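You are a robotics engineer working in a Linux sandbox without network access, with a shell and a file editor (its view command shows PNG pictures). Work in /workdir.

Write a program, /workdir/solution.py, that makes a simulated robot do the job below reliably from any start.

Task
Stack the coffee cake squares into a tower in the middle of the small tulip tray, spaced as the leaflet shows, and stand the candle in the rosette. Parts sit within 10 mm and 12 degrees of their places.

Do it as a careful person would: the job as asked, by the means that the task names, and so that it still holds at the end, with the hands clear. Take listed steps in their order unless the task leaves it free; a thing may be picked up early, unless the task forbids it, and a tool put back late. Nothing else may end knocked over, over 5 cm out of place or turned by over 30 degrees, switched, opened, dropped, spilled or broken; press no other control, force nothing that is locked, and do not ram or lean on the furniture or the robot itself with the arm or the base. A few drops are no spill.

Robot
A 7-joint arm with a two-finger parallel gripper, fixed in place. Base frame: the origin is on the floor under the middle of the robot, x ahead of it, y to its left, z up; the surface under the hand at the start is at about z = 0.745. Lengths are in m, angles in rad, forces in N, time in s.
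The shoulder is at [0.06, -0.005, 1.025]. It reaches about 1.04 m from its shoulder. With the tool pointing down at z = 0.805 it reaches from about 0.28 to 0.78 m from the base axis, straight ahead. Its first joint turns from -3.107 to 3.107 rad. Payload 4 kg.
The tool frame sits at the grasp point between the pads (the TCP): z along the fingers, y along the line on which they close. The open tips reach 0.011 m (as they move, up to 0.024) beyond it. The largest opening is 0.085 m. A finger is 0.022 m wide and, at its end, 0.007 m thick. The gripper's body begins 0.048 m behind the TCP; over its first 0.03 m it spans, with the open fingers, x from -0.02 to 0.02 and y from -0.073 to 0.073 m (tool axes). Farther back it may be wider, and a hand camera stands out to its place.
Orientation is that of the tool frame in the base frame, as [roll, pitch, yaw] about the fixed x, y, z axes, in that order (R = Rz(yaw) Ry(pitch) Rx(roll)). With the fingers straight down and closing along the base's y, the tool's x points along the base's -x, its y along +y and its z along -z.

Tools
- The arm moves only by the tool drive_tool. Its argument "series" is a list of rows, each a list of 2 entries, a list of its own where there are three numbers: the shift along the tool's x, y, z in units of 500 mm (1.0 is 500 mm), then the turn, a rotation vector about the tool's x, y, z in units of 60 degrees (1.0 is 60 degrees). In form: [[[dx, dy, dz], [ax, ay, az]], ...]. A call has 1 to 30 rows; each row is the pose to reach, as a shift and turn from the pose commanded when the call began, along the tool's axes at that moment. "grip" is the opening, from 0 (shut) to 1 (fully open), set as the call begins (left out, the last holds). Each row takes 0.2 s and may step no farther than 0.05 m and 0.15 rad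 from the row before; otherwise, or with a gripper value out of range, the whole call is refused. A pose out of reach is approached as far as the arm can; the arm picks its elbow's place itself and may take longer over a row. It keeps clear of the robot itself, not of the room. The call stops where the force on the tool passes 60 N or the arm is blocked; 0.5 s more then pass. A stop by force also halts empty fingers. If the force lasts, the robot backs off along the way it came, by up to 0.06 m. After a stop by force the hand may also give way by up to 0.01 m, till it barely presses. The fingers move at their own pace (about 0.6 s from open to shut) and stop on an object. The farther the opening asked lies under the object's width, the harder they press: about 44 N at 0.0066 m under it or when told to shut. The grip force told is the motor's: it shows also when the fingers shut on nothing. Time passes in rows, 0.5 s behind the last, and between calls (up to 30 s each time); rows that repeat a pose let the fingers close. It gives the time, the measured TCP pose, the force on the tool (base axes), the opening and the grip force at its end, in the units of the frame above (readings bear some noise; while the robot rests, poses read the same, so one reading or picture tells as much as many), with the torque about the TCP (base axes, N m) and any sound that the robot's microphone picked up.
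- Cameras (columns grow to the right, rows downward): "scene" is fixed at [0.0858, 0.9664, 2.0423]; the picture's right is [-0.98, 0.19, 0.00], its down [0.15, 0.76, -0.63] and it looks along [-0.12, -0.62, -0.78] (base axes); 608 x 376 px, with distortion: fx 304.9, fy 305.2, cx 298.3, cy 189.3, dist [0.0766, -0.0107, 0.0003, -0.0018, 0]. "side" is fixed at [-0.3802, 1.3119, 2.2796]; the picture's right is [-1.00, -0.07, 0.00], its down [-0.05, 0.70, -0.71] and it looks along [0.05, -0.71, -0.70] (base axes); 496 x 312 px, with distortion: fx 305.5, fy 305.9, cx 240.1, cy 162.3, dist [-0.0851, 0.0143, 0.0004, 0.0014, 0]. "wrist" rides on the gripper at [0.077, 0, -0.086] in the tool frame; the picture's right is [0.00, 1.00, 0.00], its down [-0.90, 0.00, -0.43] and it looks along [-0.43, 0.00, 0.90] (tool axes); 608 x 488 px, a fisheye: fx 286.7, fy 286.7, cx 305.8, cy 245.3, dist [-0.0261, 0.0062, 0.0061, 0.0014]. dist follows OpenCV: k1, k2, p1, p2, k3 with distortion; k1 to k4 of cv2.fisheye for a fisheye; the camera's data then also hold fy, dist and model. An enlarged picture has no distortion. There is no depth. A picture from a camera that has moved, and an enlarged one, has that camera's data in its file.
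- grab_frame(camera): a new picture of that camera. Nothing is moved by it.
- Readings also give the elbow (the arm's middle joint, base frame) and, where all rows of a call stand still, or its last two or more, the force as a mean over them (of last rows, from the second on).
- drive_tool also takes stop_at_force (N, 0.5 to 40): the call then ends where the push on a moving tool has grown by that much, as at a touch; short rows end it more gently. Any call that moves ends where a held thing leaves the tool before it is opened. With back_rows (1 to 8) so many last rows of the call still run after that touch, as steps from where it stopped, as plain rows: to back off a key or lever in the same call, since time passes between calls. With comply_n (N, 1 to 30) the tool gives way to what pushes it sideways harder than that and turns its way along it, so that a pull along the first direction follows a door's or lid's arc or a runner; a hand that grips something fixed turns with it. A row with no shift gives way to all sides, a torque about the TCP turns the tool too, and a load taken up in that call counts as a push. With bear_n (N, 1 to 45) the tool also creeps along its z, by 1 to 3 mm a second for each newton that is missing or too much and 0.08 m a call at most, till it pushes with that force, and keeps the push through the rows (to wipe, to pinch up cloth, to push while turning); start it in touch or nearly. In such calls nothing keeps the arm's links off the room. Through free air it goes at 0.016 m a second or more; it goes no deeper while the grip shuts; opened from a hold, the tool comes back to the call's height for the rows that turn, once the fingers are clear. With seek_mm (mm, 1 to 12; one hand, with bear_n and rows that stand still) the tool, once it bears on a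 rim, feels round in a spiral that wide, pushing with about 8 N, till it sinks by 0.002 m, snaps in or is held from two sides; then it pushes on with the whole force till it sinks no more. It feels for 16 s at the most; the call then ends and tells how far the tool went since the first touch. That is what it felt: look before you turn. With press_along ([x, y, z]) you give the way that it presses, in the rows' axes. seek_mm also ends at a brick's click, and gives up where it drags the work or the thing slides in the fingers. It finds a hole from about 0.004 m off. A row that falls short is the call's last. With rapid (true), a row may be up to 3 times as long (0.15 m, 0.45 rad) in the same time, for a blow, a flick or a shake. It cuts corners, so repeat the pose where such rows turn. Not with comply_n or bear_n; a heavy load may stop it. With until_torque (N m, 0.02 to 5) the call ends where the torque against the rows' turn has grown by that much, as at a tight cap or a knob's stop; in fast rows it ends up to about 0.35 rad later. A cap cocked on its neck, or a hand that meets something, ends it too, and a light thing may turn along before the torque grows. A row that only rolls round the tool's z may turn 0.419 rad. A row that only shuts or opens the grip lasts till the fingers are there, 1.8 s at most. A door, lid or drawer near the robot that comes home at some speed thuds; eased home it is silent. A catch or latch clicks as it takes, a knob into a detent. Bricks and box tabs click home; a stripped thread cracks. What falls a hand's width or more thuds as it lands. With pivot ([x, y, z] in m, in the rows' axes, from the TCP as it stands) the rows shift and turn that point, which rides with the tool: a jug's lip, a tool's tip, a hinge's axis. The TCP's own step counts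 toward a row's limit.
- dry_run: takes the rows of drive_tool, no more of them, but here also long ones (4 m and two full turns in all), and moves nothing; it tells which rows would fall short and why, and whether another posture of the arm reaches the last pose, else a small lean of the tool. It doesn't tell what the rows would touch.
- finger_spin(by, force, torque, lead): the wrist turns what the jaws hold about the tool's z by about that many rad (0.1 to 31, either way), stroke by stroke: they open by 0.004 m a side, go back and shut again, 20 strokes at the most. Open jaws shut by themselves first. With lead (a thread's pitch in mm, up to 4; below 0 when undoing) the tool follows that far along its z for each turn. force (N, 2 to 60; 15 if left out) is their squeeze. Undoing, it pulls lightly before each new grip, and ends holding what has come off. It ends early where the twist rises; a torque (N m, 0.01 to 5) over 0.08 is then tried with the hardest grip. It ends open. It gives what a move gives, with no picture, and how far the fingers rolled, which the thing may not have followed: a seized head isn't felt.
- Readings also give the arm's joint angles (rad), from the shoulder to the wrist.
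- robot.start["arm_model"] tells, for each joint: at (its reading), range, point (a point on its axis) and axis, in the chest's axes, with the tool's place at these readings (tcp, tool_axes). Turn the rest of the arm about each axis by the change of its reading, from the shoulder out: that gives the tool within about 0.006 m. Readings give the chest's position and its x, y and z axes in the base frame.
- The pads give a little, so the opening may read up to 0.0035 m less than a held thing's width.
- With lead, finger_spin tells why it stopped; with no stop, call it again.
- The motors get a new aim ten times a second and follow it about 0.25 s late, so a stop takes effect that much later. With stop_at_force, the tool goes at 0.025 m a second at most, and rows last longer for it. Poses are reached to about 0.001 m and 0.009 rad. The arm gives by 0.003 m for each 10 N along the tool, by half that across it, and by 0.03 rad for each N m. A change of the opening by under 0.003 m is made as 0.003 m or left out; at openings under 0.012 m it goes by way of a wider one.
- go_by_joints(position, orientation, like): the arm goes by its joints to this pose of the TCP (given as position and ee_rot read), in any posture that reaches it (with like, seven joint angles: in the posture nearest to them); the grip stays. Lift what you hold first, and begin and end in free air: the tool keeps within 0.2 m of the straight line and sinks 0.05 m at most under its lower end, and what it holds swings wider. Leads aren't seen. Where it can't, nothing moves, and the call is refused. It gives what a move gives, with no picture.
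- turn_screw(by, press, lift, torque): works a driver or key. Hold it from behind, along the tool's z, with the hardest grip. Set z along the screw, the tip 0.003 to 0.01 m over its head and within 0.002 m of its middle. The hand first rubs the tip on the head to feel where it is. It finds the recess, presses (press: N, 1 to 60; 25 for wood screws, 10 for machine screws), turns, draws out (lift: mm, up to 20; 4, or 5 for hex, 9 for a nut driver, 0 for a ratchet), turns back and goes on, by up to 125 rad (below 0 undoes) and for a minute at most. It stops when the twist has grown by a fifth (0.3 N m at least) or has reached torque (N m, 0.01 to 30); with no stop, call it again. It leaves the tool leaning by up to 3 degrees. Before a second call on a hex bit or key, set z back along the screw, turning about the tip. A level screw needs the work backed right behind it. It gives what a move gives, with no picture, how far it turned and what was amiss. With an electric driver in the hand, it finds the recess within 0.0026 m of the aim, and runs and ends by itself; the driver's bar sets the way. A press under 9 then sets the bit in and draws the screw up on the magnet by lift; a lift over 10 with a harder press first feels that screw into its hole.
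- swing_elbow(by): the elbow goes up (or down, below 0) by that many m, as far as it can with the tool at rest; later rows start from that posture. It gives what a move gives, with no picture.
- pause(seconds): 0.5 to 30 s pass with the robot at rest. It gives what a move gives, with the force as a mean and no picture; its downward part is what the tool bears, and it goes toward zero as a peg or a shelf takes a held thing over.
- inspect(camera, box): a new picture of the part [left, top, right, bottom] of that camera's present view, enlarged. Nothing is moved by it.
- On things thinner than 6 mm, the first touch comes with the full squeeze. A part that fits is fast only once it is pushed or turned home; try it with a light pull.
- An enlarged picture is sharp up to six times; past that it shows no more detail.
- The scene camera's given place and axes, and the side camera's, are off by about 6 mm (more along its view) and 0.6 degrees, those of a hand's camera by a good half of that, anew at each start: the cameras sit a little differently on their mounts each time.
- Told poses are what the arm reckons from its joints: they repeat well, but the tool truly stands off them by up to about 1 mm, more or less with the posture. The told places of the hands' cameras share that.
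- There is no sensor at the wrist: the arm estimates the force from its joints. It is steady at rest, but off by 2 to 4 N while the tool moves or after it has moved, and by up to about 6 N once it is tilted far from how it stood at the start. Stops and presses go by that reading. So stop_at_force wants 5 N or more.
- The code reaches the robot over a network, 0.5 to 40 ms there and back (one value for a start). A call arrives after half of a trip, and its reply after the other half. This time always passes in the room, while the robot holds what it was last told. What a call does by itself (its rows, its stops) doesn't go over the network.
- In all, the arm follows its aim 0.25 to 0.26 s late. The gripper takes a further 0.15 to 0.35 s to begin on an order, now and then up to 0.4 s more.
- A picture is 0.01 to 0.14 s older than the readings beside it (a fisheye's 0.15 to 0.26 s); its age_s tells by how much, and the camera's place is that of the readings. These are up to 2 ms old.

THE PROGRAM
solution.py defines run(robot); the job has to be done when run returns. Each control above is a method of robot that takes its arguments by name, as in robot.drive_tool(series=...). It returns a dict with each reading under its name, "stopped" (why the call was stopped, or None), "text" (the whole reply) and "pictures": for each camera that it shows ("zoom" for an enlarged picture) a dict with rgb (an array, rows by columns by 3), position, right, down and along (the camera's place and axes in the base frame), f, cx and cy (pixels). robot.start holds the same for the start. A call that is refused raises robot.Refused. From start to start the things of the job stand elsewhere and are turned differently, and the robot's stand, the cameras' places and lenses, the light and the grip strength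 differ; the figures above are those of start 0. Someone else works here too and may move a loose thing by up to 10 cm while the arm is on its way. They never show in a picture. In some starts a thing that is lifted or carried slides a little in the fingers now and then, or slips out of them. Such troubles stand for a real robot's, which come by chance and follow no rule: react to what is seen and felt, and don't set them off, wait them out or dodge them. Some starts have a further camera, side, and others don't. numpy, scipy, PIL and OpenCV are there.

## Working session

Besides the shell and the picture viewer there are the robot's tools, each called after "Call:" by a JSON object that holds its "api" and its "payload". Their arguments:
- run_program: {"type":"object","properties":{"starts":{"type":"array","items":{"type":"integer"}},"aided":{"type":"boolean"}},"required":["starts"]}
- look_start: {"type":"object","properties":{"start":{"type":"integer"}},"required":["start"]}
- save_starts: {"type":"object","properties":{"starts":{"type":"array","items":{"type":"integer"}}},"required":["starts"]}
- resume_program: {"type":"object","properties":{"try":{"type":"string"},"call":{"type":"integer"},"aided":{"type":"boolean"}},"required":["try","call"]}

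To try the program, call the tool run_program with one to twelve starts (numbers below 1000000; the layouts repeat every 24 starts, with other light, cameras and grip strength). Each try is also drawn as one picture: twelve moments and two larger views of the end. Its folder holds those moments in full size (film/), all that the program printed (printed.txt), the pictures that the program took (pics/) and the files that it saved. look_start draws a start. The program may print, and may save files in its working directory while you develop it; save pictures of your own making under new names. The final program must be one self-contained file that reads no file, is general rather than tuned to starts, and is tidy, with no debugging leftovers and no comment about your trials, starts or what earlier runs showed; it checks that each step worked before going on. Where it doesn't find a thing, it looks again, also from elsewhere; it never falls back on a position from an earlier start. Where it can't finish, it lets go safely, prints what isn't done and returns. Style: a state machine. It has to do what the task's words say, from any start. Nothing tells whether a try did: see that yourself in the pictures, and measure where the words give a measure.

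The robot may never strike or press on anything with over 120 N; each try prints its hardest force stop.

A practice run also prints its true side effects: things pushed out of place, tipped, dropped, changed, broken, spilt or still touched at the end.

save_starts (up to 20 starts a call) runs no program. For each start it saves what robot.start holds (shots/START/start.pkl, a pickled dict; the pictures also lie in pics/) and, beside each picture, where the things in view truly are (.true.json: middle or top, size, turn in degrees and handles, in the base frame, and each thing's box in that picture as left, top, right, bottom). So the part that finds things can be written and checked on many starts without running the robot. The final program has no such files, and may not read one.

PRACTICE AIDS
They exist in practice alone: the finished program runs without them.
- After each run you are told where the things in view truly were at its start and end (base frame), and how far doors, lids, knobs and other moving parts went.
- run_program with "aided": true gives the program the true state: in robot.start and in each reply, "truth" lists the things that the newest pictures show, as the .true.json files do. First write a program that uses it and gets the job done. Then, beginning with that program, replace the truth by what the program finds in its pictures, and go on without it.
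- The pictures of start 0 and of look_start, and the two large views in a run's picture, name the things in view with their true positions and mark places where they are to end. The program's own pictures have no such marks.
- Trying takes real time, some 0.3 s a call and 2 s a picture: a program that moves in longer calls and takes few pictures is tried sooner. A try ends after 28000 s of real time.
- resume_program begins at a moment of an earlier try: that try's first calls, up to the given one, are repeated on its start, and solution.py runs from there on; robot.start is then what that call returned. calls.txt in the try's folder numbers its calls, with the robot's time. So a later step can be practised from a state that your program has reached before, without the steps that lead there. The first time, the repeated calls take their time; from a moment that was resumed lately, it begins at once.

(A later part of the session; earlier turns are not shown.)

```bash
cd /workdir; cat src/c_planning.py src/d_arm.py
```

```text
# ---------------------------------------------------------------- planning

DOWN = np.diag([1.0, -1.0, -1.0])
ORIGIN = Frame(np.zeros(3), np.eye(3))
SHOULDER_JOINT = np.array([0.06, 0.0, 1.025])
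WRIST_JOINT = np.array([0.0, 0.0, -0.3095])
UPPER_ARM, FOREARM, FULL_STRETCH = 0.421, 0.314, 0.712
ROW_SHIFT, ROW_TURN = 0.036, 0.115
LEANS = np.array([0, 0.1, 0.2, 0.3, 0.42, 0.55, 0.7, 0.85, 1.05])
AMPLE_ROOM, LEAST_ROOM = 0.008, -0.005


@dataclass(frozen=True)
class Handling:
    """How a sort of thing is taken and set down."""
    width: float
    openings: tuple     # on the way in, roomiest first
    grip: float
    release: float
    squeeze: tuple      # least and most finger force of a sound hold
    depth: float        # from the TCP to the thing's centre
    lean: float         # the tool's lean that shows it best
    slack: float        # how far beside its place it may be set to give the fingers room
    hover: float        # heights over the end pose at which the hand stops to look
    before_taking: float
    before_setting: float
    gap: float          # how far over its place it is let go


CAKE_HANDLING = Handling(width=0.048, openings=(0.062, 0.054), grip=0.0444, release=0.052, squeeze=(0.75, 6),
                         depth=0.02, lean=0.0, slack=0.002,
                         hover=0.06, before_taking=0.026, before_setting=0.008, gap=0.0005)
CANDLE_HANDLING = Handling(width=0.01, openings=(0.034, 0.022), grip=0.008, release=0.024, squeeze=(1.5, 60),
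                           depth=0.012, lean=-0.4, slack=0.0,
                           hover=0.07, before_taking=0.05, before_setting=0.021, gap=0.003)


def handling(thing):
    return CANDLE_HANDLING if thing.kind == "candle" else CAKE_HANDLING


def tool_axes(yaw, roll, lean):
    """The tool points down, leaning away from the camera's side by `lean` and rolled about the level."""
    return Rotation.from_euler("ZXY", [yaw, roll, -lean]).as_matrix() @ DOWN


def attitude(tool):
    """Yaw, roll and lean; the yaw lies within half a turn of the arm's bearing."""
    x, y, z = tool.axes.T
    bearing = np.arctan2(*(tool.centre - SHOULDER_JOINT)[1::-1])
    return np.array([bearing + wrap(np.arctan2(y[0], -y[1]) - bearing), np.arcsin(np.clip(-y[2], -1, 1)),
                     np.arctan2(x[2], -z[2])])


def apart(one, other):
    """Distance and angle between two frames."""
    cosine = (np.trace(one.axes.T @ other.axes) - 1) / 2
    return np.linalg.norm(one.centre - other.centre), np.arccos(np.clip(cosine, -1, 1))


def raised(tool, height):
    """Backed upward in the plane of the pads."""
    closing = tool.axes[:, 1]
    return tool.shifted(height * unit(UP - closing[2] * closing))


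def strain(tool):
    """How awkward the pose is for the arm with its elbow up; infinite where it is out of reach."""
    wrist = tool.out(WRIST_JOINT) - SHOULDER_JOINT
    stretch, bearing = np.linalg.norm(wrist), np.arctan2(wrist[1], wrist[0])
    yaw, roll, lean = attitude(tool)
    if not 0.28 < stretch < FULL_STRETCH or abs(lean) > 1.35 or abs(roll) > 0.7:
        return np.inf
    slope = np.arcsin(wrist[2] / stretch) - np.arccos(
        (stretch ** 2 + FOREARM ** 2 - UPPER_ARM ** 2) / (2 * stretch * FOREARM))
    x, y, z = (np.cos(slope) * spokes(bearing) + np.sin(slope) * UP) @ tool.axes
    bend, twist = np.arccos(z), max(abs(np.arctan2(y, x)), abs(wrap(yaw - bearing)))
    if not 0.3 < bend < 1.9 or twist > 2.7:
        return np.inf
    return 0.03 * twist + 0.3 * lean ** 2 + 0.3 * abs(roll) + 5 * max(0, stretch - 0.68) + max(0, 0.5 - bend)


def within_reach(tool):
    """The pose, drawn toward the base as far as its height demands."""
    wrist = tool.out(WRIST_JOINT) - SHOULDER_JOINT
    excess = np.hypot(*wrist[:2]) - np.sqrt(max(FULL_STRETCH ** 2 - wrist[2] ** 2, 0.1))
    return tool.shifted(-max(excess, 0) * unit(wrist * [1, 1, 0]))


def between(start, end):
    """The poses after `start` on the straight way to `end`, each one row from the last."""
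    first, last = attitude(start), attitude(end)
    rows = max(apart(start, end)[0] / ROW_SHIFT, np.abs(last - first).sum() / ROW_TURN, 1)
    return [Frame(start.centre + share * (end.centre - start.centre), tool_axes(*(first + share * (last - first))))
            for share in np.linspace(0, 1, int(np.ceil(rows)) + 1)[1:]]


@lru_cache(maxsize=None)
def hand_skin(opening):
    """Points on the fingers, and on the bulkier parts up to the wrist, in the tool's frame."""
    boxes = hand_boxes(ORIGIN, opening)
    wrist = Box(-0.28 * UP, np.eye(3), np.array([0.05, 0.05, 0.08]))
    return (np.vstack([box.skin(0.007) for box in boxes[:-3]]),
            np.vstack([box.skin(0.018) for box in boxes[-3:] + [wrist]]))


class Obstacles:
    """The things that the hand must keep off, each with all the space below it."""

    def __init__(self, things):
        columns = [box.column() for thing in things for box in thing.boxes] or [Box(-UP, np.eye(3), 0 * UP)]
        self.centres, self.axes, self.halves = (np.array([getattr(column, name) for column in columns])
                                                for name in ("centre", "axes", "half"))

    def beyond(self, points, margin):
        """How far the points lie outside each column near them, along its axes."""
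        radii = np.hypot(*self.halves.T[:2])[:, None] + 2 * margin
        corners = np.c_[self.centres[:, :2] - radii, self.centres[:, :2] + radii]
        tops = self.centres[:, 2] + self.halves[:, 2] + margin
        low, high = points.min(0), points.max(0)
        near = (corners[:, :2] < high[:2]).all(1) & (corners[:, 2:] > low[:2]).all(1) & (tops > low[2])
        points = points[points[:, 2] < tops[near].max(initial=0)]
        return np.abs((points - self.centres[near, None]) @ self.axes[near]) - self.halves[near, None]

    def room(self, tool, shape):
        """The least distance of `shape` from the things and from the back, which lies behind what is gripped."""
        points = tool.out(shape)
        beyond = self.beyond(points, AMPLE_ROOM)
        distances = np.linalg.norm(np.maximum(beyond, 0), axis=-1) + np.minimum(beyond.max(-1), 0)
        back = max(BACK_LIMIT, tool.centre[0] + 0.02) + BACK_SLOPE * (points[:, 2] - TABLE_HEIGHT)
        return min(distances.min(initial=AMPLE_ROOM), (back - points[:, 0]).min())

    def lift(self, points, margin=0.016):
        """How far the points must rise to pass over everything."""
        beyond = self.beyond(points, margin)
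        above = beyond[..., 2][(beyond[..., :2] < margin).all(-1)]
        return max(margin - above.min(initial=margin), TABLE_HEIGHT + 0.055 - points[:, 2].min())

    def route(self, start, end, shape):
        """Poses that take `shape` (points in the tool's frame) up, over everything and down to `end`."""
        poses = [start] + between(start, end)
        for _ in range(2):
            needed = maximum_filter([pose.centre[2] + self.lift(pose.out(shape)) for pose in poses], 3)
            heights = np.minimum(np.maximum.accumulate(needed), np.maximum.accumulate(needed[::-1])[::-1])
            poses = [within_reach(pose.shifted(UP * (height - pose.centre[2])))
                     for pose, height in zip(poses, heights)]
        dwell = poses[:1] * 2 if poses[0].centre[2] > start.centre[2] + 0.01 else []
        return dwell + poses + [end]

    def fit_hand(self, tool, opening, slack):
        """The cost of having the hand there, and the best pose within `slack` along the closing line."""
        fingers, bulk = hand_skin(opening)
        headroom = tool.out(bulk)[:, 2].min() - TABLE_HEIGHT
        tries = []
        for shift in (0, slack, -slack) if slack > 0 else (0,):
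            pose = tool.shifted(shift * tool.axes[:, 1])
            room = min(self.room(pose, fingers), self.room(pose, bulk) - 0.004 * (headroom < 0.08))
            cost = 60 * (AMPLE_ROOM - room) + 500 * max(-room, 0) + 25 * abs(shift) + 10 * max(0.08 - headroom, 0)
            tries.append((cost if room > LEAST_ROOM and headroom > 0.018 else np.inf, pose))
            if room > AMPLE_ROOM / 2:
                break
        return min(tries, key=lambda entry: entry[0])


def grasps(thing):
    """Tool poses whose pads lie flat on the thing and stay off the surface under it."""
    x, y, z = thing.axes.T
    if thing.kind != "candle":
        closings = [x, -x, y, -y]
    elif thing.tilt < 0.25:
        closings = spokes(np.radians(np.arange(0, 360, 30)))
    else:
        closings = np.outer([1, -1], unit(np.cross(z, UP)))
    manner = handling(thing)
    fingers, _ = hand_skin(manner.grip)
    floor = thing.centre[2] - min(thing.body.height, CAKE_HALF[2]) + 0.001
    for closing, lean in product(closings, np.r_[LEANS, -LEANS[1:]]):
        axes = tool_axes(np.arctan2(closing[0], -closing[1]), -np.arcsin(np.clip(closing[2], -1, 1)), lean)
        tool = Frame(thing.centre - manner.depth * axes[:, 2], axes)
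        yield tool.shifted(UP * max(floor - tool.out(fingers)[:, 2].min(), 0))


def equivalents(goal):
    """The turns of an upright thing that look the same."""
    count = 12 if goal.kind == "candle" else 4
    return [replace(goal, axes=turn(UP * 2 * np.pi * k / count) @ goal.axes) for k in range(count)]


def ways_to_rest(cake, spot):
    """Poses from which it comes to rest on the spot: upright, or on a side if it is upside down now."""
    tips = (0,) if cake.tilt < 0.9 else (0, 0.5) if cake.tilt < 2.3 else (np.pi / 2, np.pi / 2 + 0.25)
    attitudes = [turn(UP * yaw * np.pi / 4) @ turn([tip, 0, 0]) @ turn(UP * quarter * np.pi / 2)
                 for tip in tips for yaw in range(8) for quarter in range(4 if tip else 1)]
    return [replace(cake, centre=spot + UP * Box(UP, axes, CAKE_HALF).height, axes=axes) for axes in attitudes]


def misfit(thing, goal):
    """How far it is from its place, as a share of what the task allows."""
    if thing.kind == "candle":
        offset, angle = thing.out(UP * COLLAR_FOOT) - goal.out(UP * COLLAR_FOOT), thing.tilt
    else:
        offset, angle = thing.centre - goal.centre, np.hypot(wrap(thing.yaw - goal.yaw, np.pi / 2), thing.tilt)
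    return max(np.linalg.norm(offset * [1, 1, 0.6]) / 0.01, angle / np.radians(12))


def in_the_way(thing, others):
    """Those of the others that would meet the thing on its way straight up."""
    skin = thing.body.shifted(0.006 * UP).skin(0.008)
    return [other for other in others if other is not thing
            and min(box.column().distance(skin).min() for box in other.boxes) < 0]


def lying_on(thing, others):
    return [other for other in in_the_way(thing, others) if other.centre[2] > thing.centre[2] + 0.008]


@dataclass
class Move:
    """Takes `thing` at the tool pose `grasp` and sets it down as `goal` at the tool pose `drop`."""
    thing: Frame
    grasp: Frame
    opening: float
    goal: Frame
    drop: Frame
    cost: float


class Planner:
    """Chooses grasps and drops that leave the hand room; poses that went wrong before cost more."""

    def __init__(self):
        self.failures = []

    def effort(self, tool, hover):
        cost = max(strain(tool), strain(raised(tool, hover)))
        if np.isfinite(cost):
            gaps = (apart(tool, failure) for failure in self.failures)
            cost += 0.7 * sum(distance < 0.02 and angle < 0.25 for distance, angle in gaps)
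        return cost

    def drop(self, held, goals, obstacles, tool):
        """The best goal and tool pose for a thing that sits in the hand as `held`, or None."""
        manner, options = handling(held), []
        for goal in goals:
            drop = ORIGIN.carried(held, goal)
            cost = self.effort(drop, manner.hover) + 0.3 * apart(drop, tool)[1]
            if np.isfinite(cost):
                crowding, drop = obstacles.fit_hand(drop, manner.release, manner.slack)
                options.append((cost + crowding, held.carried(ORIGIN, drop), drop))
        cost, goal, drop = min(options, key=lambda option: option[0], default=(np.inf, None, None))
        return (goal, drop) if np.isfinite(cost) else None

    def move(self, tasks, scene):
        """The best move among `tasks`, pairs of a thing and its possible goals, or None."""
        options = []
        for thing, goals in tasks:
            manner, obstacles = handling(thing), Obstacles([other for other in scene if other is not thing])
            for grasp in grasps(thing):
                cost = self.effort(grasp, manner.hover) + 0.4 * abs(attitude(grasp)[2] - manner.lean)
                for goal in goals if np.isfinite(cost) else ():
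                    drop = grasp.carried(thing, goal)
                    options.append((cost + self.effort(drop, manner.hover), thing, grasp, goal, drop, obstacles))
        moves, takings = [], {}
        for cost, thing, grasp, goal, drop, obstacles in sorted(options, key=lambda option: option[0]):
            if cost >= min((move.cost for move in moves), default=np.inf):
                break
            manner = handling(thing)
            if grasp not in takings:
                takings[grasp] = self.taking(grasp, manner, obstacles)
            crowding, pose, opening = takings[grasp]
            if np.isfinite(crowding):
                crowding += obstacles.fit_hand(drop, manner.release, manner.slack)[0]
            if np.isfinite(crowding):
                moves.append(Move(thing, pose, opening, goal, drop, cost + crowding))
        return min(moves, key=lambda move: move.cost, default=None)

    @staticmethod
    def taking(grasp, manner, obstacles):
        """Cost, tool pose and opening of the roomiest way to come in at this grasp."""
        ways = []
        for k, opening in enumerate(manner.openings):
            cost, pose = obstacles.fit_hand(grasp, opening, (opening - manner.width) / 2 - 0.0035)
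            ways.append((cost + 0.25 * k, pose, opening))
        return min(ways, key=lambda way: way[0])


# ---------------------------------------------------------------- the arm

FULL_OPENING, FINGER_STEP = 0.085, 0.0032
TOUCH = 7.0


class Upset(Exception):
    """A step did not work; `spot` is where to look for what has changed."""

    def __init__(self, what, spot):
        super().__init__(what)
        self.spot = spot


class Arm:
    """The robot's controls in terms of frames. `held` is the thing in the hand, in the tool's frame."""

    def __init__(self, robot):
        self.robot = robot
        self.mount, self.white = np.zeros(6), np.ones(3, np.float32)
        self.held = None
        self.read(robot.start)

    def read(self, reply):
        self.tool = Frame(np.array(reply["position"], float), Rotation.from_euler("xyz", reply["ee_rot"]).as_matrix())
        self.opening, self.squeeze, self.stopped = reply["width"], reply["finger_force"], reply["stopped"]

    def call(self, control, **arguments):
        try:
            self.read(control(**arguments))
        except self.robot.Refused as refusal:
            raise Upset(f"a call was refused ({refusal})", self.tool.centre) from refusal

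    @property
    def cargo(self):
        return self.held and self.held.carried(ORIGIN, self.tool)

    @property
    def shape(self):
        """Points on the hand and its cargo, in the tool's frame."""
        parts = list(hand_skin(round(self.opening, 3)))
        if self.held:
            body = self.held.part(SPIKE_TIP, WICK_TOP, COLLAR_RADIUS) if self.held.kind == "candle" else self.held.body
            parts.append(body.skin(0.01))
        return np.vstack(parts)

    def unfold(self, tool):
        """Goes by the joints into the elbow-up posture that all later moves keep."""
        self.call(self.robot.go_by_joints, position=tool.centre.tolist(),
                  orientation=Rotation.from_matrix(tool.axes).as_euler("xyz").tolist(),
                  like=[0, 0.4, 0, 1.4, 0, 1.1, 0])

    def drive(self, poses, **options):
        rows = [[(self.tool.local(pose.centre) / 0.5).tolist(),
                 (Rotation.from_matrix(self.tool.axes.T @ pose.axes).as_rotvec() / (np.pi / 3)).tolist()]
                for pose in poses]
        self.call(self.robot.drive_tool, series=rows, **options)

    def follow(self, waypoints, gently=False):
        """Moves through the waypoints and comes to rest on the last; gently, it stops at a touch."""
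        end, options = waypoints[-1], {"stop_at_force": TOUCH} if gently else {}
        ahead = [pose for start, stop in zip([self.tool] + waypoints, waypoints) for pose in between(start, stop)]
        for _ in range(8):
            rows = (between(self.tool, ahead[0]) + ahead[1:] + [end])[:30]
            self.drive(rows, **options)
            if self.stopped:
                self.review_stop()
            gaps = [distance + 0.2 * angle for distance, angle in (apart(self.tool, pose) for pose in ahead[:30])]
            ahead = ahead[len(gaps) - np.argmin(gaps[::-1]):] or [end]
            distance, angle = apart(self.tool, end)
            if len(ahead) == 1 and (distance < 0.0008 and angle < 0.01 or len(rows) == 2 and distance < 0.002):
                return
        raise Upset("the arm did not reach its pose", end.centre)

    def review_stop(self):
        """A light grip may feel empty for a moment; any other stop is an upset."""
        reason = self.stopped
        if not (self.held and "left the tool" in reason):
            raise Upset(f"the arm was stopped ({reason})", self.tool.centre)
        self.wait_for_fingers()
        if not self.feels_cargo():
            self.check_cargo(self.look(), [])

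    def set_opening(self, opening):
        self.drive([self.tool], grip=opening / FULL_OPENING)

    def wait_for_fingers(self):
        """Waits till the fingers have come to rest, and tells whether they have."""
        readings = []
        for _ in range(12):
            self.call(self.robot.pause, seconds=0.5)
            readings = readings[-2:] + [(self.opening, self.squeeze)]
            if len(readings) == 3 and (np.ptp(readings, axis=0) < [0.0012, 1.5 + 0.2 * self.squeeze]).all():
                self.opening, self.squeeze = np.mean(readings, axis=0)
                return True
        return False

    def close(self, manner):
        """Closes in small steps, so that the pads arrive slowly, and tells whether the hold is sound."""
        least, most = manner.squeeze
        self.set_opening(manner.grip + FINGER_STEP)
        for opening in (manner.grip, manner.grip, manner.grip - FINGER_STEP):
            self.set_opening(opening)
            steady = self.wait_for_fingers()
            if self.squeeze > least:
                return steady and self.squeeze < most and self.opening < manner.width + 0.002
        return False

    def feels_cargo(self):
        return self.squeeze > 0.6 * handling(self.held).squeeze[0]

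    def look(self):
        picture = self.robot.grab_frame(camera="wrist")["pictures"]["wrist"]
        return View(picture, hand_boxes(self.tool, self.opening)[:-2], self.mount, self.white)

    def check_cargo(self, view, others):
        """Measures how the cargo sits in the hand, or raises an upset if it is gone."""
        cargo, closing = self.cargo, self.tool.axes[:, 1]
        upward = unit(UP - closing[2] * closing)
        axes = np.array([np.cross(closing, upward), closing, upward]).T
        sights = sights_of([view], others)
        sighting = sight(cargo, sights, IN_HAND, axes)
        if not sighting.sure:
            guesses = [cargo, climb(cargo, sights, SLID, axes)]
            sighting = best_of([sight_near(guess, sights, IN_HAND, axes, (0, 2)) for guess in guesses])
        if sighting.sure and np.linalg.norm(sighting.thing.centre - cargo.centre) < 0.03:
            self.held = sighting.thing.carried(self.tool, ORIGIN)
        elif not self.feels_cargo():
            self.held = None
            raise Upset(f"the {name_of(cargo)} slipped out of the fingers", self.tool.centre)
```

```bash
cd /workdir; cat src/e_job.py src/z_debug.py
```

```text
# ---------------------------------------------------------------- the job

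OVERVIEW = Frame(np.array([0.55, 0.0, 1.08]), tool_axes(0, 0, 0.3))
WELL_PLACED, STILL_PLACED = 0.55, 0.85
MOST_STEPS, MOST_UPSETS, MOST_DETOURS = 500, 40, 16

# Spots that cover the work area, ahead of the robot and to the left of the tray.
TABLE_PARTS = [(0.64, -0.27), (0.64, 0.27), (0.64, 0), (0.42, 0), (0.42, -0.27), (0.42, 0.27),
               (0.64, 0.45), (0.64, -0.45)]


def stations_around(spot):
    """Tool poses from which the camera looks slantwise at the spot, from four sides."""
    way = (spot - SHOULDER_JOINT)[:2]
    bearing, stations = np.arctan2(way[1], way[0]), []
    for twist, height in ((2.3, 0.93), (0.8, 0.97), (-0.8, 0.93), (-2.3, 0.97)):
        radius = np.clip(np.linalg.norm(way), 0.33, 0.61)
        centre = SHOULDER_JOINT * [1, 1, 0] + radius * spokes(bearing) + 0.03 * spokes(bearing + twist) + UP * height
        stations.append(Frame(centre, tool_axes(bearing + twist, 0, 0.05)))
    return stations


def area_around(spot, radius=0.2):
    return np.clip(spot[:2] + [[-radius], [radius]], *WORK_AREA)


def within(area, thing):
    return (area[0] <= thing.centre[:2]).all() and (thing.centre[:2] <= area[1]).all()


class Job:
    """The state machine. Each state does one step, checks it and returns the next state.

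    start > find_tray > search > plan > approach > grip > carry > lower > release > check > plan ...
    A step that fails raises an Upset, which leads to search and from there to plan again."""

    def __init__(self, robot):
        self.arm = Arm(robot)
        self.planner = Planner()
        self.tray = None
        self.things = []            # cakes and candle as last seen, without the one in the hand
        self.home_spots = []        # where cakes stood at first: flat places to put one aside
        self.candle_home = None
        self.searches = []          # where to look next while something is missing
        self.layers_checked = 0
        self.tries = Counter()      # by place: how often it was filled
        self.detours = Counter()    # by place: moves made only to clear the way to it
        self.place = None           # index in PLACES of the place being filled; None when putting aside
        self.move = None
        self.upsets = 0

    def run(self):
        state = self.start
        for _ in range(MOST_STEPS):
            try:
                state = state()
            except Upset as upset:
                state = self.recover(upset, state)
            if state is None:
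                break
        self.wind_up()

    # ---- what is known

    @property
    def scene(self):
        return self.things + [part for part in (self.tray, self.candle_home and self.candle_home.holder) if part]

    @property
    def missing(self):
        return NEEDED - Counter(thing.kind for thing in self.things + [self.arm.held] if thing)

    def goal(self, place):
        kind, along, across, layer = PLACES[place]
        if kind == "candle":
            rosette = next((thing for thing in self.things if thing.kind == "rosette"), self.goal(place - 1))
            return Candle(rosette.out(UP * CANDLE_SEAT), np.eye(3))
        centre = [along * PITCH, across * PITCH, TRAY_FLOOR + (2 * layer + 1) * CAKE_HALF[2]]
        return Cake(self.tray.out(centre), self.tray.axes, kind)

    def progress(self, strict=True):
        """The places that are still open, the next one first, and the things that fill none."""
        open_places, spare = [], list(self.things)
        for place in range(len(PLACES)):
            goal = self.goal(place)
            thing = min((thing for thing in spare if thing.kind == goal.kind),
                        key=lambda thing: misfit(thing, goal), default=None)
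            easy_to_redo = (strict and thing and thing.kind != "candle" and self.tries[place] < 3
                            and not lying_on(thing, self.things))
            if thing and misfit(thing, goal) < (WELL_PLACED if easy_to_redo else STILL_PLACED):
                spare.remove(thing)
            else:
                open_places.append(place)
        return sorted(open_places, key=lambda place: (PLACES[place][3], -self.detours[place])), spare

    # ---- moving and looking

    def travel(self, tool):
        self.arm.follow(Obstacles(self.scene).route(self.arm.tool, tool, self.arm.shape))

    def look_from(self, stations):
        """A picture from each station, beginning with the end of the list that is nearer in yaw."""
        views = []
        first, last = (abs(attitude(tool)[0] - attitude(self.arm.tool)[0]) for tool in (stations[0], stations[-1]))
        for tool in stations if first < last else stations[::-1]:
            lift = Obstacles(self.scene).lift(tool.out(self.arm.shape), 0.03)
            self.travel(within_reach(tool.shifted(UP * max(lift, 0))))
            views.append(self.arm.look())
            if self.arm.held:
                self.arm.check_cargo(views[-1], self.things)
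                views[-1].hide(self.arm.cargo.boxes)
        return views

    def update_tray(self, views):
        """Follows the tray, and what stands on it, to where the pictures show it."""
        sights = sights_of(views, self.things)
        fit = fit_tray(self.tray, sights)
        if fit.support < 0.75:
            fit = max(fit, search_tray(sights_of(views), self.tray.centre[2]), key=lambda fit: fit.support)
        if fit.support < 0.6:
            raise Upset("the tray is not to be seen clearly", self.tray.centre)
        self.things = [thing.carried(self.tray, fit.thing) if self.tray.holds(thing) else thing
                       for thing in self.things]
        self.tray = fit.thing

    def update_things(self, views, area, thorough):
        """Measures the known things in the area anew, forgets those that are gone and finds the missing."""
        for thing in sorted(self.things, key=lambda thing: -thing.centre[2]):
            if within(area, thing):
                others = [other for other in self.things if other is not thing]
                sighting = sight_resting(thing, sights_of(views, others))
                hidden = sighting.points < 40
                if sighting.sure and not hidden and overlap(sighting.thing, others) < 0.008:
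                    others.append(sighting.thing)
                elif hidden or lying_on(thing, others):
                    others.append(thing)
                self.things = others
        self.things += find_cakes(views, area, self.tray.centre[2], self.things, self.missing, thorough)
        if self.missing["candle"]:
            self.things += find_candle(views, area, self.tray.centre[2], self.things)
        self.note_homes()

    def note_homes(self):
        for thing in self.things:
            if thing.tilt > 0.2 or self.tray.holds(thing):
                continue
            spot = thing.out(UP * (SPIKE_TIP if thing.kind == "candle" else -CAKE_HALF[2]))
            if spot[2] > TABLE_HEIGHT + 0.022:
                continue
            if thing.kind == "candle":
                self.candle_home = Candle(spot - UP * SPIKE_TIP, np.eye(3))
            elif all(np.linalg.norm(spot - old) > 0.02 for old in self.home_spots):
                self.home_spots.append(spot)

    def check_tray(self, view):
        sights = sights_of([view], self.things + ([self.arm.cargo] if self.arm.held else []))
        fit = fit_tray(self.tray, sights, spread=(0.003, 0.003, 0.015), reaches=(0.006, 0.003, 0.002))
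        shift, _ = apart(self.arm.tool.carried(self.tray, fit.thing), self.arm.tool)
        if fit.points >= 20 and (fit.support < 0.6 or shift > 0.0045):
            raise Upset("the tray has moved", self.tray.centre)

    def find_again(self, thing, view):
        """Measures a thing that should be right under the hand, and keeps the result."""
        others = [other for other in self.things if other is not thing]
        hiding = others + ([self.arm.cargo] if self.arm.held else [])
        sighting = sight_near(thing, sights_of([view], hiding), AT_REST)
        if not sighting.sure:
            raise Upset(f"the {name_of(thing)} is not where it was expected", thing.centre)
        self.things = others + [sighting.thing]
        self.note_homes()
        return sighting.thing

    # ---- choosing the next move

    def aside(self, thing):
        """Poses in which the thing can be put down out of the way."""
        if thing.kind == "candle":
            return equivalents(self.candle_home) if self.candle_home else []
        others = [other for other in self.scene if other is not thing]
        wanted = [self.goal(place) for place in self.progress()[0][:1]]
        floor = [self.goal(place).centre - UP * CAKE_HALF[2] for place, entry in enumerate(PLACES) if entry[3] == 0]
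        spots = [spot for spot in self.home_spots if not self.tray.holds(Frame(spot, np.eye(3)))] + floor
        columns = [box.column() for other in others + wanted for box in other.boxes]
        rooms = [min(column.distance(spot + UP * CAKE_HALF[2]) for column in columns) for spot in spots]
        roomiest = [spots[k] for k in np.argsort(rooms)[::-1][:5] if rooms[k] > 0.036]
        return [pose for spot in roomiest for pose in ways_to_rest(thing, spot)]

    def put_aside(self, things):
        """A move that puts one of the things aside, or first what lies on it."""
        free = [thing for thing in things if not lying_on(thing, self.things)]
        move = self.planner.move([(thing, self.aside(thing)) for thing in free], self.scene)
        covers = [other for other in self.things if any(other in lying_on(thing, self.things) for thing in things)]
        return move or (self.put_aside(covers) if covers else None)

    def choose_move(self, place, spare):
        """Fills the place if it can, else clears the way for that."""
        goal = self.goal(place)
        intruders = [thing for thing in in_the_way(goal, self.things)
                     if thing.kind != "rosette" or goal.kind != "candle"]
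        candidates = [thing for thing in intruders or spare if thing.kind == goal.kind]
        free = [thing for thing in candidates if not lying_on(thing, self.things)] if len(intruders) < 2 else []
        self.place, self.move = place, self.planner.move([(thing, equivalents(goal)) for thing in free], self.scene)
        if self.move:
            return
        self.place = None
        self.detours[place] += 1
        neighbours = [thing for thing in self.things if thing not in candidates and candidates
                      and min(apart(thing, other)[0] for other in candidates + [goal]) < 0.08]
        awkward = intruders or [thing for thing in candidates if thing.tilt > 0.3 or self.detours[place] % 3 == 1]
        for things in (awkward, [thing for thing in neighbours if thing in spare], neighbours, candidates):
            self.move = self.move or self.put_aside(things)

    def aim(self):
        """Works out the tool pose that sets the cargo down, from how it sits in the hand now."""
        held, obstacles = self.arm.held, Obstacles(self.scene)
        goals = [self.move.goal] if self.place is None else equivalents(self.goal(self.place))
        choice = self.planner.drop(held, goals, obstacles, self.move.drop)
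        if not choice:
            self.place = None
            choice = self.planner.drop(held, self.aside(self.arm.cargo), obstacles, self.move.drop)
        if not choice:
            raise Upset(f"there is no way to set the {name_of(held)} down", self.move.goal.centre)
        self.move.goal, self.move.drop = choice

    # ---- states

    def start(self):
        self.arm.unfold(OVERVIEW)
        return self.find_tray

    def find_tray(self):
        """Finds the tray, and with it how the camera sits on its mount and tints its pictures."""
        for aside in (0, 0, 0.25, -0.25, 0):
            rough = search_tray(sights_of(self.look_from([OVERVIEW.shifted(np.array([0, aside, 0]))])), TABLE_HEIGHT)
            if rough.support < 0.2:
                continue
            views = self.look_from(stations_around(rough.thing.centre))
            fit = calibrate(rough.thing, views)
            if fit.support > 0.85:
                self.tray, self.arm.mount, self.arm.white = fit.thing, fit.step[4:], colour_cast(fit.thing, views)
                self.searches = [(part, thorough) for thorough in (False, True) for part in self.parts_of_table()]
                return self.search
        return None

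    def parts_of_table(self):
        return [np.array([x, self.tray.centre[1] + y, TABLE_HEIGHT]) for x, y in TABLE_PARTS]

    def plan_searches(self, spot):
        parts = sorted(self.parts_of_table(), key=lambda part: np.linalg.norm(part - spot))
        self.searches = [(part, True) for part in [spot] + parts]

    def search(self):
        spot, thorough = self.searches[0]
        views, area = self.look_from(stations_around(spot)), area_around(spot)
        if within(area, self.tray):
            self.update_tray(views)
        self.update_things(views, area, thorough)
        self.searches.pop(0)
        return self.plan

    def plan(self):
        if self.missing and self.searches:
            return self.search
        open_places, spare = self.progress()
        if self.arm.held:
            if self.place not in open_places[:1] or in_the_way(self.goal(self.place), spare):
                self.place, self.move.goal = None, next(iter(self.aside(self.arm.cargo)), self.move.thing)
            return self.carry
        layer = PLACES[open_places[0]][3] if open_places else PLACES[-1][3] + 1
        if self.layers_checked < layer:
            self.layers_checked = layer
            self.plan_searches(self.tray.centre)
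            return self.search
        if not open_places or self.detours[open_places[0]] > MOST_DETOURS:
            return None
        self.choose_move(open_places[0], spare)
        return self.move and self.approach

    def approach(self):
        """Comes down on the thing in stages, and makes sure at each that it is still there."""
        move, manner = self.move, handling(self.move.thing)
        self.travel(raised(move.grasp, manner.hover))
        self.arm.set_opening(move.opening)
        for height in (manner.before_taking, 0, None):
            thing = self.find_again(move.thing, self.arm.look())
            distance, angle = apart(thing, move.thing)
            if distance + 0.03 * angle > 0.005:
                self.arm.follow([raised(move.grasp, manner.hover)])
                return self.plan
            move.thing, move.grasp = thing, move.grasp.carried(move.thing, thing)
            if height is not None:
                self.arm.follow([raised(move.grasp, height)], gently=True)
        return self.grip

    def grip(self):
        thing, manner = self.move.thing, handling(self.move.thing)
        if not self.arm.close(manner):
            self.arm.set_opening(self.move.opening)
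            raise Upset(f"the grip on the {name_of(thing)} is not sound", thing.centre)
        self.things.remove(thing)
        held = thing.carried(self.arm.tool, ORIGIN).pinched([0, 1, 0], self.arm.opening)
        self.arm.held = held.shifted(held.centre * [0, -1, 0])
        self.arm.follow([raised(self.arm.tool, height) for height in (0.005, 0.02, manner.hover)])
        return self.carry

    def carry(self):
        self.aim()
        self.travel(raised(self.move.drop, handling(self.arm.held).hover))
        return self.lower

    def lower(self):
        """Comes down in stages, and aims anew at each from the cargo and the place as they are now."""
        manner = handling(self.arm.held)
        for above, height in ((manner.hover, manner.before_setting), (manner.before_setting, manner.gap)):
            view = self.arm.look()
            self.arm.check_cargo(view, self.things)
            if self.place is not None:
                self.check_tray(view)
                if self.arm.held.kind == "candle":
                    self.find_again(next(thing for thing in self.things if thing.kind == "rosette"), view)
            self.aim()
            shift = raised(self.move.drop, above).centre - self.arm.tool.centre
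            if np.hypot(*shift[:2]) > 0.005 or apart(self.move.drop, self.arm.tool)[1] > 0.12:
                self.arm.follow([raised(self.arm.tool, manner.hover - above)])
                return self.carry
            self.arm.follow([raised(self.move.drop, level) for level in (above, height)], gently=True)
        return self.release

    def release(self):
        manner, cargo = handling(self.arm.held), self.arm.cargo
        self.arm.set_opening(manner.release)
        self.arm.held, self.move.thing = None, cargo.pinched(UP, FULL_OPENING)
        if self.place is not None:
            self.tries[self.place] += 1
            self.layers_checked = min(self.layers_checked, PLACES[self.place][3])
        self.arm.wait_for_fingers()
        self.arm.follow([raised(self.arm.tool, height) for height in (0.01, 0.03, manner.hover)])
        return self.check

    def check(self):
        view = self.arm.look()
        if self.place is not None:
            self.check_tray(view)
        self.find_again(self.move.thing, view)
        return self.plan

    def recover(self, upset, state):
        """Notes what failed, and goes on by looking around where it happened."""
        print(f"{state.__name__}: {upset}")
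        self.upsets += 1
        if self.upsets > MOST_UPSETS:
            return None
        if self.tray is None:
            return self.start
        if state in (self.approach, self.grip) and not self.arm.held:
            self.planner.failures.append(self.move.grasp)
        elif state in (self.carry, self.lower) and self.arm.held:
            self.planner.failures.append(self.move.drop)
        self.plan_searches(upset.spot)
        return self.search

    def wind_up(self):
        """Sets down what is still held, takes the hand clear and tells what isn't done."""
        try:
            if self.arm.held:
                self.travel(raised(self.move.grasp, handling(self.arm.held).hover))
                self.arm.follow([self.move.grasp], gently=True)
        except Upset as upset:
            print(f"putting back: {upset}")
        try:
            if self.arm.held:
                self.arm.set_opening(handling(self.arm.held).release)
                self.arm.held = None
            self.travel(OVERVIEW.shifted(np.array([-0.1, 0, 0])))
        except Upset as upset:
            print(f"withdrawing: {upset}")
        undone = self.progress(strict=False)[0] if self.tray else range(len(PLACES))
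        if undone:
            print("Not done: " + ", ".join(f"{PLACES[place][0]} in layer {PLACES[place][3] + 1}" for place in undone))
        else:
            print("Done: the tower stands and the candle is in the rosette.")


def run(robot):
    Job(robot).run()


# ================================================================ DEBUG (not part of the final program)
import builtins as _b, pickle as _pickle, time as _time, traceback as _tb, os as _os
_out = open(_os.environ.get('DBG_OUT', 'out.txt'), 'w')
np.set_printoptions(precision=1, suppress=True, linewidth=200)
def _log(*a): _b.print(*a, file=_out, flush=True)
def print(*a): _log('>>>>', *a); _b.print(*[str(x)[:90] for x in a])
class _Rec:
    def __init__(s, robot):
        s.r = robot; s.Refused = robot.Refused; s.start = robot.start; s.n = 0; s.truth = []; s.time = 0
        s.f = open('replies.pkl', 'wb') if not _os.environ.get('DBG_OUT') else None; s.keep('start', {}, robot.start)
    def keep(s, name, kw, r):
        if s.f:
            q = dict(r); q['pictures'] = {c: {k: v for k, v in p.items() if k != 'rgb'} for c, p in r.get('pictures', {}).items()}
            _pickle.dump((name, kw, q), s.f); s.f.flush()
    def __getattr__(s, name):
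        def f(**kw):
            s.n += 1
            if s.n > 1400: raise SystemError('debug call limit')
            r = _fault(s, kw) if name == 'drive_tool' and _armed else getattr(s.r, name)(**kw); s.keep(name, kw, r); s.time = r.get('time', s.time)
            if name == 'grab_frame': s.truth = r.get('truth') or []
            extra = [l for l in r['text'].split('\n') if l.startswith(('heard', 'fell', 'row', 'short')) or 'short' in l]
            if r['stopped'] or extra: _log('     !! call', s.n, name, (r['stopped'] or '')[:60], extra, r.get('width'), r.get('finger_force'), r.get('wrist_force'))
            return r
        return f
_K = dict(choc='chocolate', whit='white', coff='coffee', rose='rosette', birt='candle', smal='tray')
def _err(t):
    kind = getattr(t, 'kind', 'tray'); T = [x for x in _R.truth if _K.get(x['name'][:4]) == kind]
    s = '%s %s y%.0f t%.0f' % (kind[:5], np.round(t.centre * 1e3).astype(int), np.degrees(wrap(t.yaw, np.pi / 2)), np.degrees(t.tilt))
    if not T: return s
    c = t.out(UP * dict(rosette=.007, candle=-.012, tray=.0165).get(kind, 0))
    x = min(T, key=lambda x: np.linalg.norm(x['centre'] - c))
    return s + ' err %s y%.0f (true tilt %d)' % ((c - x['centre']) * 1e3, np.degrees(wrap(t.yaw - np.radians(x['yaw']), np.pi / 2)), x['tilt'])
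def _wrap(cls, name, before=None, after=None):
    g = getattr(cls, name)
    def f(s, *a, **k):
        if before: before(s, *a)
        r = g(s, *a, **k)
        if after: after(s, r, *a)
        return r
    f.__name__ = name; setattr(cls, name, f)
for _n in 'start find_tray search approach grip carry lower release check wind_up'.split():
    _wrap(Job, _n, lambda s, n=_n: _log('[%d %.0fs] %s' % (_R.n, _R.time, n), *([s.searches[0][0] * 1e3] if n == 'search' else [])))
_wrap(Job, 'find_tray', after=lambda s, r: s.tray and _log('   tray', _err(s.tray), 'mount', s.arm.mount * 1e3, 'white', s.arm.white * 100))
_wrap(Job, 'update_tray', after=lambda s, r, v: _log('   tray', _err(s.tray)))
def _things(s, r, v, area, thorough):
    for t in s.things:
        if within(area, t): _log('     ', _err(t))
    _log('   missing', dict(s.missing))
_wrap(Job, 'update_things', after=_things)
_wrap(Job, 'choose_move', after=lambda s, r, p, sp: _log('MOVE', p, s.place, s.move and (_err(s.move.thing), 'grasp', np.round(attitude(s.move.grasp), 2).tolist(), s.move.opening, 'drop', np.round(attitude(s.move.drop), 2).tolist(), round(s.move.cost, 2))))
_last = [None]
def _note(g):
    def f(*a, **k):
        r = g(*a, **k); _last[0] = r; return r
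    return f
sight_near = _note(sight_near); sight = _note(sight); fit_tray = _note(fit_tray)
def _ev(): x = _last[0]; return 'c%.2f s%.2f n%d' % (getattr(x, 'colour', 0), x.support, x.points)
_wrap(Job, 'find_again', after=lambda s, r, t, v: _log('     seen', _err(r), _ev(), *(['misfit %.2f' % misfit(r, s.goal(s.place))] if s.place is not None and misfit(r, s.goal(s.place)) < 2 else [])))
_wrap(Job, 'check_tray', after=lambda s, r, v: _log('     tray', _ev(), _last[0].step * 1e3))
_wrap(Arm, 'check_cargo', after=lambda s, r, *a: _log('     held', _err(s.cargo), 'in hand', s.held.centre * 1e3, _ev(), s.opening, s.squeeze))
_wrap(Arm, 'wait_for_fingers', after=lambda s, r: _log('     fingers', r, round(s.opening, 4), round(s.squeeze, 1)))
_wrap(Job, 'recover', lambda s, u, st: _log('     last evidence', _last[0] and _ev()))
import re as _re
_start = int((_re.findall(r'start(\d+)', _os.getcwd()) or [0])[-1]); _rng = np.random.default_rng(_start)
_armed, _count = [], Counter()
_plan = {}
if 2000 <= _start < 2100: _plan = {int(k): _rng.uniform(0.3, 1) for k in _rng.choice(14, 3, replace=False) + 1}
if 2100 <= _start < 2200: _plan = {15: _rng.uniform(0.3, 1)}
def _arm_fault(s):
    if s.arm.held and s.place is not None and s.place + 1 in _plan: _armed.append((_plan.pop(s.place + 1), s.arm.opening, handling(s.arm.held)))
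    if 2200 <= _start < 2300 and s.place in (3, 10) and not _count[s.place]:
        _count[s.place] = 1; new = s.tray.nudged(np.r_[_rng.uniform(-.05, .05, 2), 0, 0, 0, _rng.uniform(-.3, .3)]); _log('FAULT tray belief', (new.centre - s.tray.centre) * 1e3)
        s.things = [t.carried(s.tray, new) if s.tray.holds(t) else t for t in s.things]; s.tray = new
_wrap(Job, 'carry', _arm_fault)
def _fault(s, kw):
    share, opening, manner = _armed.pop(); rows = kw['series']; k = max(1, int(share * len(rows)))
    s.r.drive_tool(series=rows[:k]); still = [[[0, 0, 0], [0, 0, 0]]]
    s.r.drive_tool(series=still, grip=(manner.release + .008) / .085); s.r.pause(seconds=1.0)
    r = dict(s.r.drive_tool(series=still, grip=manner.grip / .085)); r['stopped'] = 'the held thing left the tool'; _log('FAULT drop at', r['position'])
    return r
_run = run
def run(robot):
    global _R
    _R = _Rec(robot); t = _time.time()
    try: _run(_R)
    except Exception: _log(_tb.format_exc()); raise
    _log('calls', _R.n, 'time', _R.time, 'real', round(_time.time() - t))
```

Call:
{"api": "run_program", "payload": {"starts": [21,22,23,112], "aided": true}}

```text
start 21: the program ran to its end; ended at 561 s after 372 calls; force stops 0; side effects: none; picture: runs/034_start21/film.png
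truly, at the start (base frame, m): small tulip tray middle [0.58, -0.017, 0.761], turned -90.0 degrees; chocolate-topped cake square middle [0.655, -0.234, 0.773], turned -88.0 degrees; white-iced cake square middle [0.495, -0.316, 0.773], turned -94.0 degrees; white-iced cake square middle [0.655, 0.214, 0.773], turned -91.0 degrees; white-iced cake square middle [0.495, -0.234, 0.773], turned -83.0 degrees; chocolate-topped cake square middle [0.575, -0.316, 0.773], turned -84.0 degrees; chocolate-topped cake square middle [0.735, -0.234, 0.773], turned -85.0 degrees; white-iced cake square middle [0.495, 0.214, 0.773], turned -91.0 degrees; chocolate-topped cake square middle [0.575, 0.296, 0.773], turned -90.0 degrees; chocolate-topped cake square middle [0.655, -0.316, 0.773], turned -88.0 degrees; coffee-iced cake square middle [0.575, 0.214, 0.773], turned -96.0 degrees; coffee-iced cake square middle [0.495, 0.296, 0.773], turned -89.0 degrees; coffee-iced cake square middle [0.735, 0.296, 0.773], turned -93.0 degrees; coffee-iced cake square middle [0.575, -0.234, 0.773], turned -85.0 degrees; rosette cake square middle [0.655, 0.296, 0.78], turned -96.0 degrees; birthday candle middle [0.735, -0.316, 0.798], turned -90.0 degrees
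truly, at the end (base frame, m): small tulip tray middle [0.58, -0.017, 0.761], turned -90.0 degrees; chocolate-topped cake square middle [0.514, -0.08, 0.767], turned 0.0 degrees; white-iced cake square middle [0.646, -0.016, 0.767], turned 179.0 degrees; white-iced cake square middle [0.578, -0.083, 0.767], turned -91.0 degrees; white-iced cake square middle [0.505, -0.028, 0.773], turned 158.0 degrees; chocolate-topped cake square middle [0.642, -0.082, 0.767], turned -90.0 degrees; chocolate-topped cake square middle [0.515, 0.047, 0.767], turned -90.0 degrees; white-iced cake square middle [0.579, 0.049, 0.767], turned -90.0 degrees; chocolate-topped cake square middle [0.579, -0.018, 0.767], turned -90.0 degrees; chocolate-topped cake square middle [0.642, 0.048, 0.767], turned -90.0 degrees; coffee-iced cake square middle [0.575, 0.214, 0.773], turned -96.0 degrees; coffee-iced cake square middle [0.495, 0.296, 0.773], turned -89.0 degrees; coffee-iced cake square middle [0.735, 0.296, 0.773], turned -93.0 degrees; coffee-iced cake square middle [0.575, -0.234, 0.773], turned -85.0 degrees; rosette cake square middle [0.655, 0.296, 0.78], turned -96.0 degrees; birthday candle middle [0.735, -0.316, 0.798], turned -90.0 degrees
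approach: the chocolate square is not where it was expected
carry: the white square slipped out of the fingers
Not done: white in layer 1, coffee in layer 2, coffee in layer 2, coffee in layer 2, coffe

start 22: the program ran to its end; ended at 610 s after 462 calls; force stops 0; side effects: none; picture: runs/034_start22/film.png
truly, at the start (base frame, m): small tulip tray middle [0.59, -0.059, 0.761], turned -87.0 degrees; chocolate-topped cake square middle [0.655, -0.284, 0.773], turned -88.0 degrees; white-iced cake square middle [0.495, -0.366, 0.773], turned -94.0 degrees; white-iced cake square middle [0.655, 0.164, 0.773], turned -91.0 degrees; white-iced cake square middle [0.495, -0.284, 0.773], turned -83.0 degrees; chocolate-topped cake square middle [0.575, -0.366, 0.773], turned -84.0 degrees; chocolate-topped cake square middle [0.735, -0.284, 0.773], turned -85.0 degrees; white-iced cake square middle [0.485, 0.166, 0.773], turned 84.0 degrees; chocolate-topped cake square middle [0.575, 0.246, 0.773], turned -90.0 degrees; chocolate-topped cake square middle [0.655, -0.366, 0.773], turned -88.0 degrees; coffee-iced cake square middle [0.575, 0.164, 0.773], turned -96.0 degrees; coffee-iced cake square middle [0.495, 0.246, 0.773], turned -89.0 degrees; coffee-iced cake square middle [0.735, 0.246, 0.773], turned -93.0 degrees; coffee-iced cake square middle [0.575, -0.284, 0.773], turned -85.0 degrees; rosette cake square middle [0.655, 0.246, 0.78], turned -96.0 degrees; birthday candle middle [0.735, -0.366, 0.798], turned -90.0 degrees
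truly, at the end (base frame, m): small tulip tray middle [0.59, -0.059, 0.761], turned -87.0 degrees; chocolate-topped cake square middle [0.656, -0.12, 0.767], turned -87.0 degrees; white-iced cake square middle [0.586, 0.007, 0.767], turned -87.0 degrees; white-iced cake square middle [0.524, -0.061, 0.767], turned -177.0 degrees; white-iced cake square middle [0.657, -0.055, 0.767], turned -177.0 degrees; chocolate-topped cake square middle [0.527, -0.126, 0.767], turned -87.0 degrees; chocolate-topped cake square middle [0.522, 0.002, 0.767], turned -177.0 degrees; white-iced cake square middle [0.592, -0.125, 0.767], turned 93.0 degrees; chocolate-topped cake square middle [0.589, -0.058, 0.767], turned -87.0 degrees; chocolate-topped cake square middle [0.651, 0.008, 0.767], turned -86.0 degrees; coffee-iced cake square middle [0.622, -0.089, 0.803], turned -88.0 degrees; coffee-iced cake square middle [0.558, -0.092, 0.803], turned -87.0 degrees; coffee-iced cake square middle [0.555, -0.027, 0.803], turned -176.0 degrees; coffee-iced cake square middle [0.621, -0.024, 0.803], turned -177.0 degrees; rosette cake square middle [0.588, -0.059, 0.846], turned -87.0 degrees; birthday candle middle [0.588, -0.061, 0.897], turned 24.0 degrees
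Done: the tower stands and the candle is in the rosette.

start 23: the program ran to its end; ended at 621 s after 476 calls; force stops 0; side effects: none; picture: runs/034_start23/film.png
truly, at the start (base frame, m): small tulip tray middle [0.594, 0.04, 0.761], turned -90.0 degrees; chocolate-topped cake square middle [0.655, -0.184, 0.773], turned -88.0 degrees; white-iced cake square middle [0.495, -0.266, 0.773], turned -94.0 degrees; white-iced cake square middle [0.655, 0.264, 0.773], turned -91.0 degrees; white-iced cake square middle [0.495, -0.184, 0.773], turned -83.0 degrees; chocolate-topped cake square middle [0.575, -0.266, 0.773], turned -84.0 degrees; chocolate-topped cake square middle [0.735, -0.184, 0.773], turned -85.0 degrees; white-iced cake square middle [0.495, 0.264, 0.773], turned -91.0 degrees; chocolate-topped cake square middle [0.575, 0.346, 0.773], turned -90.0 degrees; chocolate-topped cake square middle [0.655, -0.266, 0.773], turned -88.0 degrees; coffee-iced cake square middle [0.575, 0.264, 0.773], turned -96.0 degrees; coffee-iced cake square middle [0.471, 0.343, 0.773], turned 97.0 degrees; coffee-iced cake square middle [0.735, 0.346, 0.773], turned -93.0 degrees; coffee-iced cake square middle [0.575, -0.184, 0.773], turned -85.0 degrees; rosette cake square middle [0.655, 0.346, 0.78], turned -96.0 degrees; birthday candle middle [0.735, -0.266, 0.798], turned -90.0 degrees
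truly, at the end (base frame, m): small tulip tray middle [0.594, 0.04, 0.761], turned -90.0 degrees; chocolate-topped cake square middle [0.593, 0.04, 0.767], turned -90.0 degrees; white-iced cake square middle [0.593, 0.105, 0.767], turned -90.0 degrees; white-iced cake square middle [0.593, -0.026, 0.767], turned -90.0 degrees; white-iced cake square middle [0.66, 0.039, 0.767], turned 0.0 degrees; chocolate-topped cake square middle [0.529, -0.024, 0.767], turned -90.0 degrees; chocolate-topped cake square middle [0.53, 0.104, 0.767], turned 0.0 degrees; white-iced cake square middle [0.528, 0.039, 0.767], turned 0.0 degrees; chocolate-topped cake square middle [0.657, 0.105, 0.767], turned -90.0 degrees; chocolate-topped cake square middle [0.658, -0.024, 0.767], turned -90.0 degrees; coffee-iced cake square middle [0.626, 0.071, 0.803], turned 0.0 degrees; coffee-iced cake square middle [0.562, 0.008, 0.803], turned 90.0 degrees; coffee-iced cake square middle [0.561, 0.074, 0.803], turned 90.0 degrees; coffee-iced cake square middle [0.624, 0.008, 0.803], turned -90.0 degrees; rosette cake square middle [0.594, 0.041, 0.846], turned -89.0 degrees; birthday candle middle [0.597, 0.042, 0.896], turned 167.0 degrees
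Done: the tower stands and the candle is in the rosette.

start 112: the program ran to its end; ended at 675 s after 500 calls; force stops 0; side effects: none; picture: runs/034_start112/film.png
truly, at the start (base frame, m): small tulip tray middle [0.58, -0.06, 0.761], turned -90.0 degrees; chocolate-topped cake square middle [0.655, -0.284, 0.773], turned -88.0 degrees; white-iced cake square middle [0.513, -0.444, 0.763], turned -21.0 degrees; white-iced cake square middle [0.655, 0.164, 0.773], turned -91.0 degrees; white-iced cake square middle [0.495, -0.284, 0.773], turned -83.0 degrees; chocolate-topped cake square middle [0.575, -0.366, 0.773], turned -84.0 degrees; chocolate-topped cake square middle [0.735, -0.284, 0.773], turned -85.0 degrees; white-iced cake square middle [0.495, 0.164, 0.773], turned -91.0 degrees; chocolate-topped cake square middle [0.575, 0.246, 0.773], turned -90.0 degrees; chocolate-topped cake square middle [0.655, -0.366, 0.773], turned -88.0 degrees; coffee-iced cake square middle [0.566, 0.16, 0.773], turned 51.0 degrees; coffee-iced cake square middle [0.495, 0.246, 0.773], turned -89.0 degrees; coffee-iced cake square middle [0.735, 0.246, 0.773], turned -93.0 degrees; coffee-iced cake square middle [0.575, -0.284, 0.773], turned -85.0 degrees; rosette cake square middle [0.641, 0.265, 0.78], turned 101.0 degrees; birthday candle middle [0.735, -0.366, 0.798], turned -90.0 degrees
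truly, at the end (base frame, m): small tulip tray middle [0.58, -0.06, 0.761], turned -90.0 degrees; chocolate-topped cake square middle [0.514, 0.003, 0.767], turned -90.0 degrees; white-iced cake square middle [0.646, -0.058, 0.767], turned -90.0 degrees; white-iced cake square middle [0.579, -0.126, 0.767], turned -90.0 degrees; white-iced cake square middle [0.514, -0.059, 0.767], turned -180.0 degrees; chocolate-topped cake square middle [0.644, -0.123, 0.767], turned -90.0 degrees; chocolate-topped cake square middle [0.514, -0.125, 0.767], turned 180.0 degrees; white-iced cake square middle [0.579, 0.005, 0.767], turned -90.0 degrees; chocolate-topped cake square middle [0.579, -0.06, 0.767], turned -90.0 degrees; chocolate-topped cake square middle [0.643, 0.004, 0.767], turned 0.0 degrees; coffee-iced cake square middle [0.547, -0.093, 0.803], turned 0.0 degrees; coffee-iced cake square middle [0.611, -0.092, 0.803], turned -90.0 degrees; coffee-iced cake square middle [0.548, -0.026, 0.803], turned -90.0 degrees; coffee-iced cake square middle [0.612, -0.026, 0.803], turned 180.0 degrees; rosette cake square middle [0.58, -0.061, 0.846], turned 90.0 degrees; birthday candle middle [0.577, -0.058, 0.896], turned 85.0 degrees
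approach: the chocolate square is not where it was expected
Done: the tower stands and the candle is in the rosette.
```

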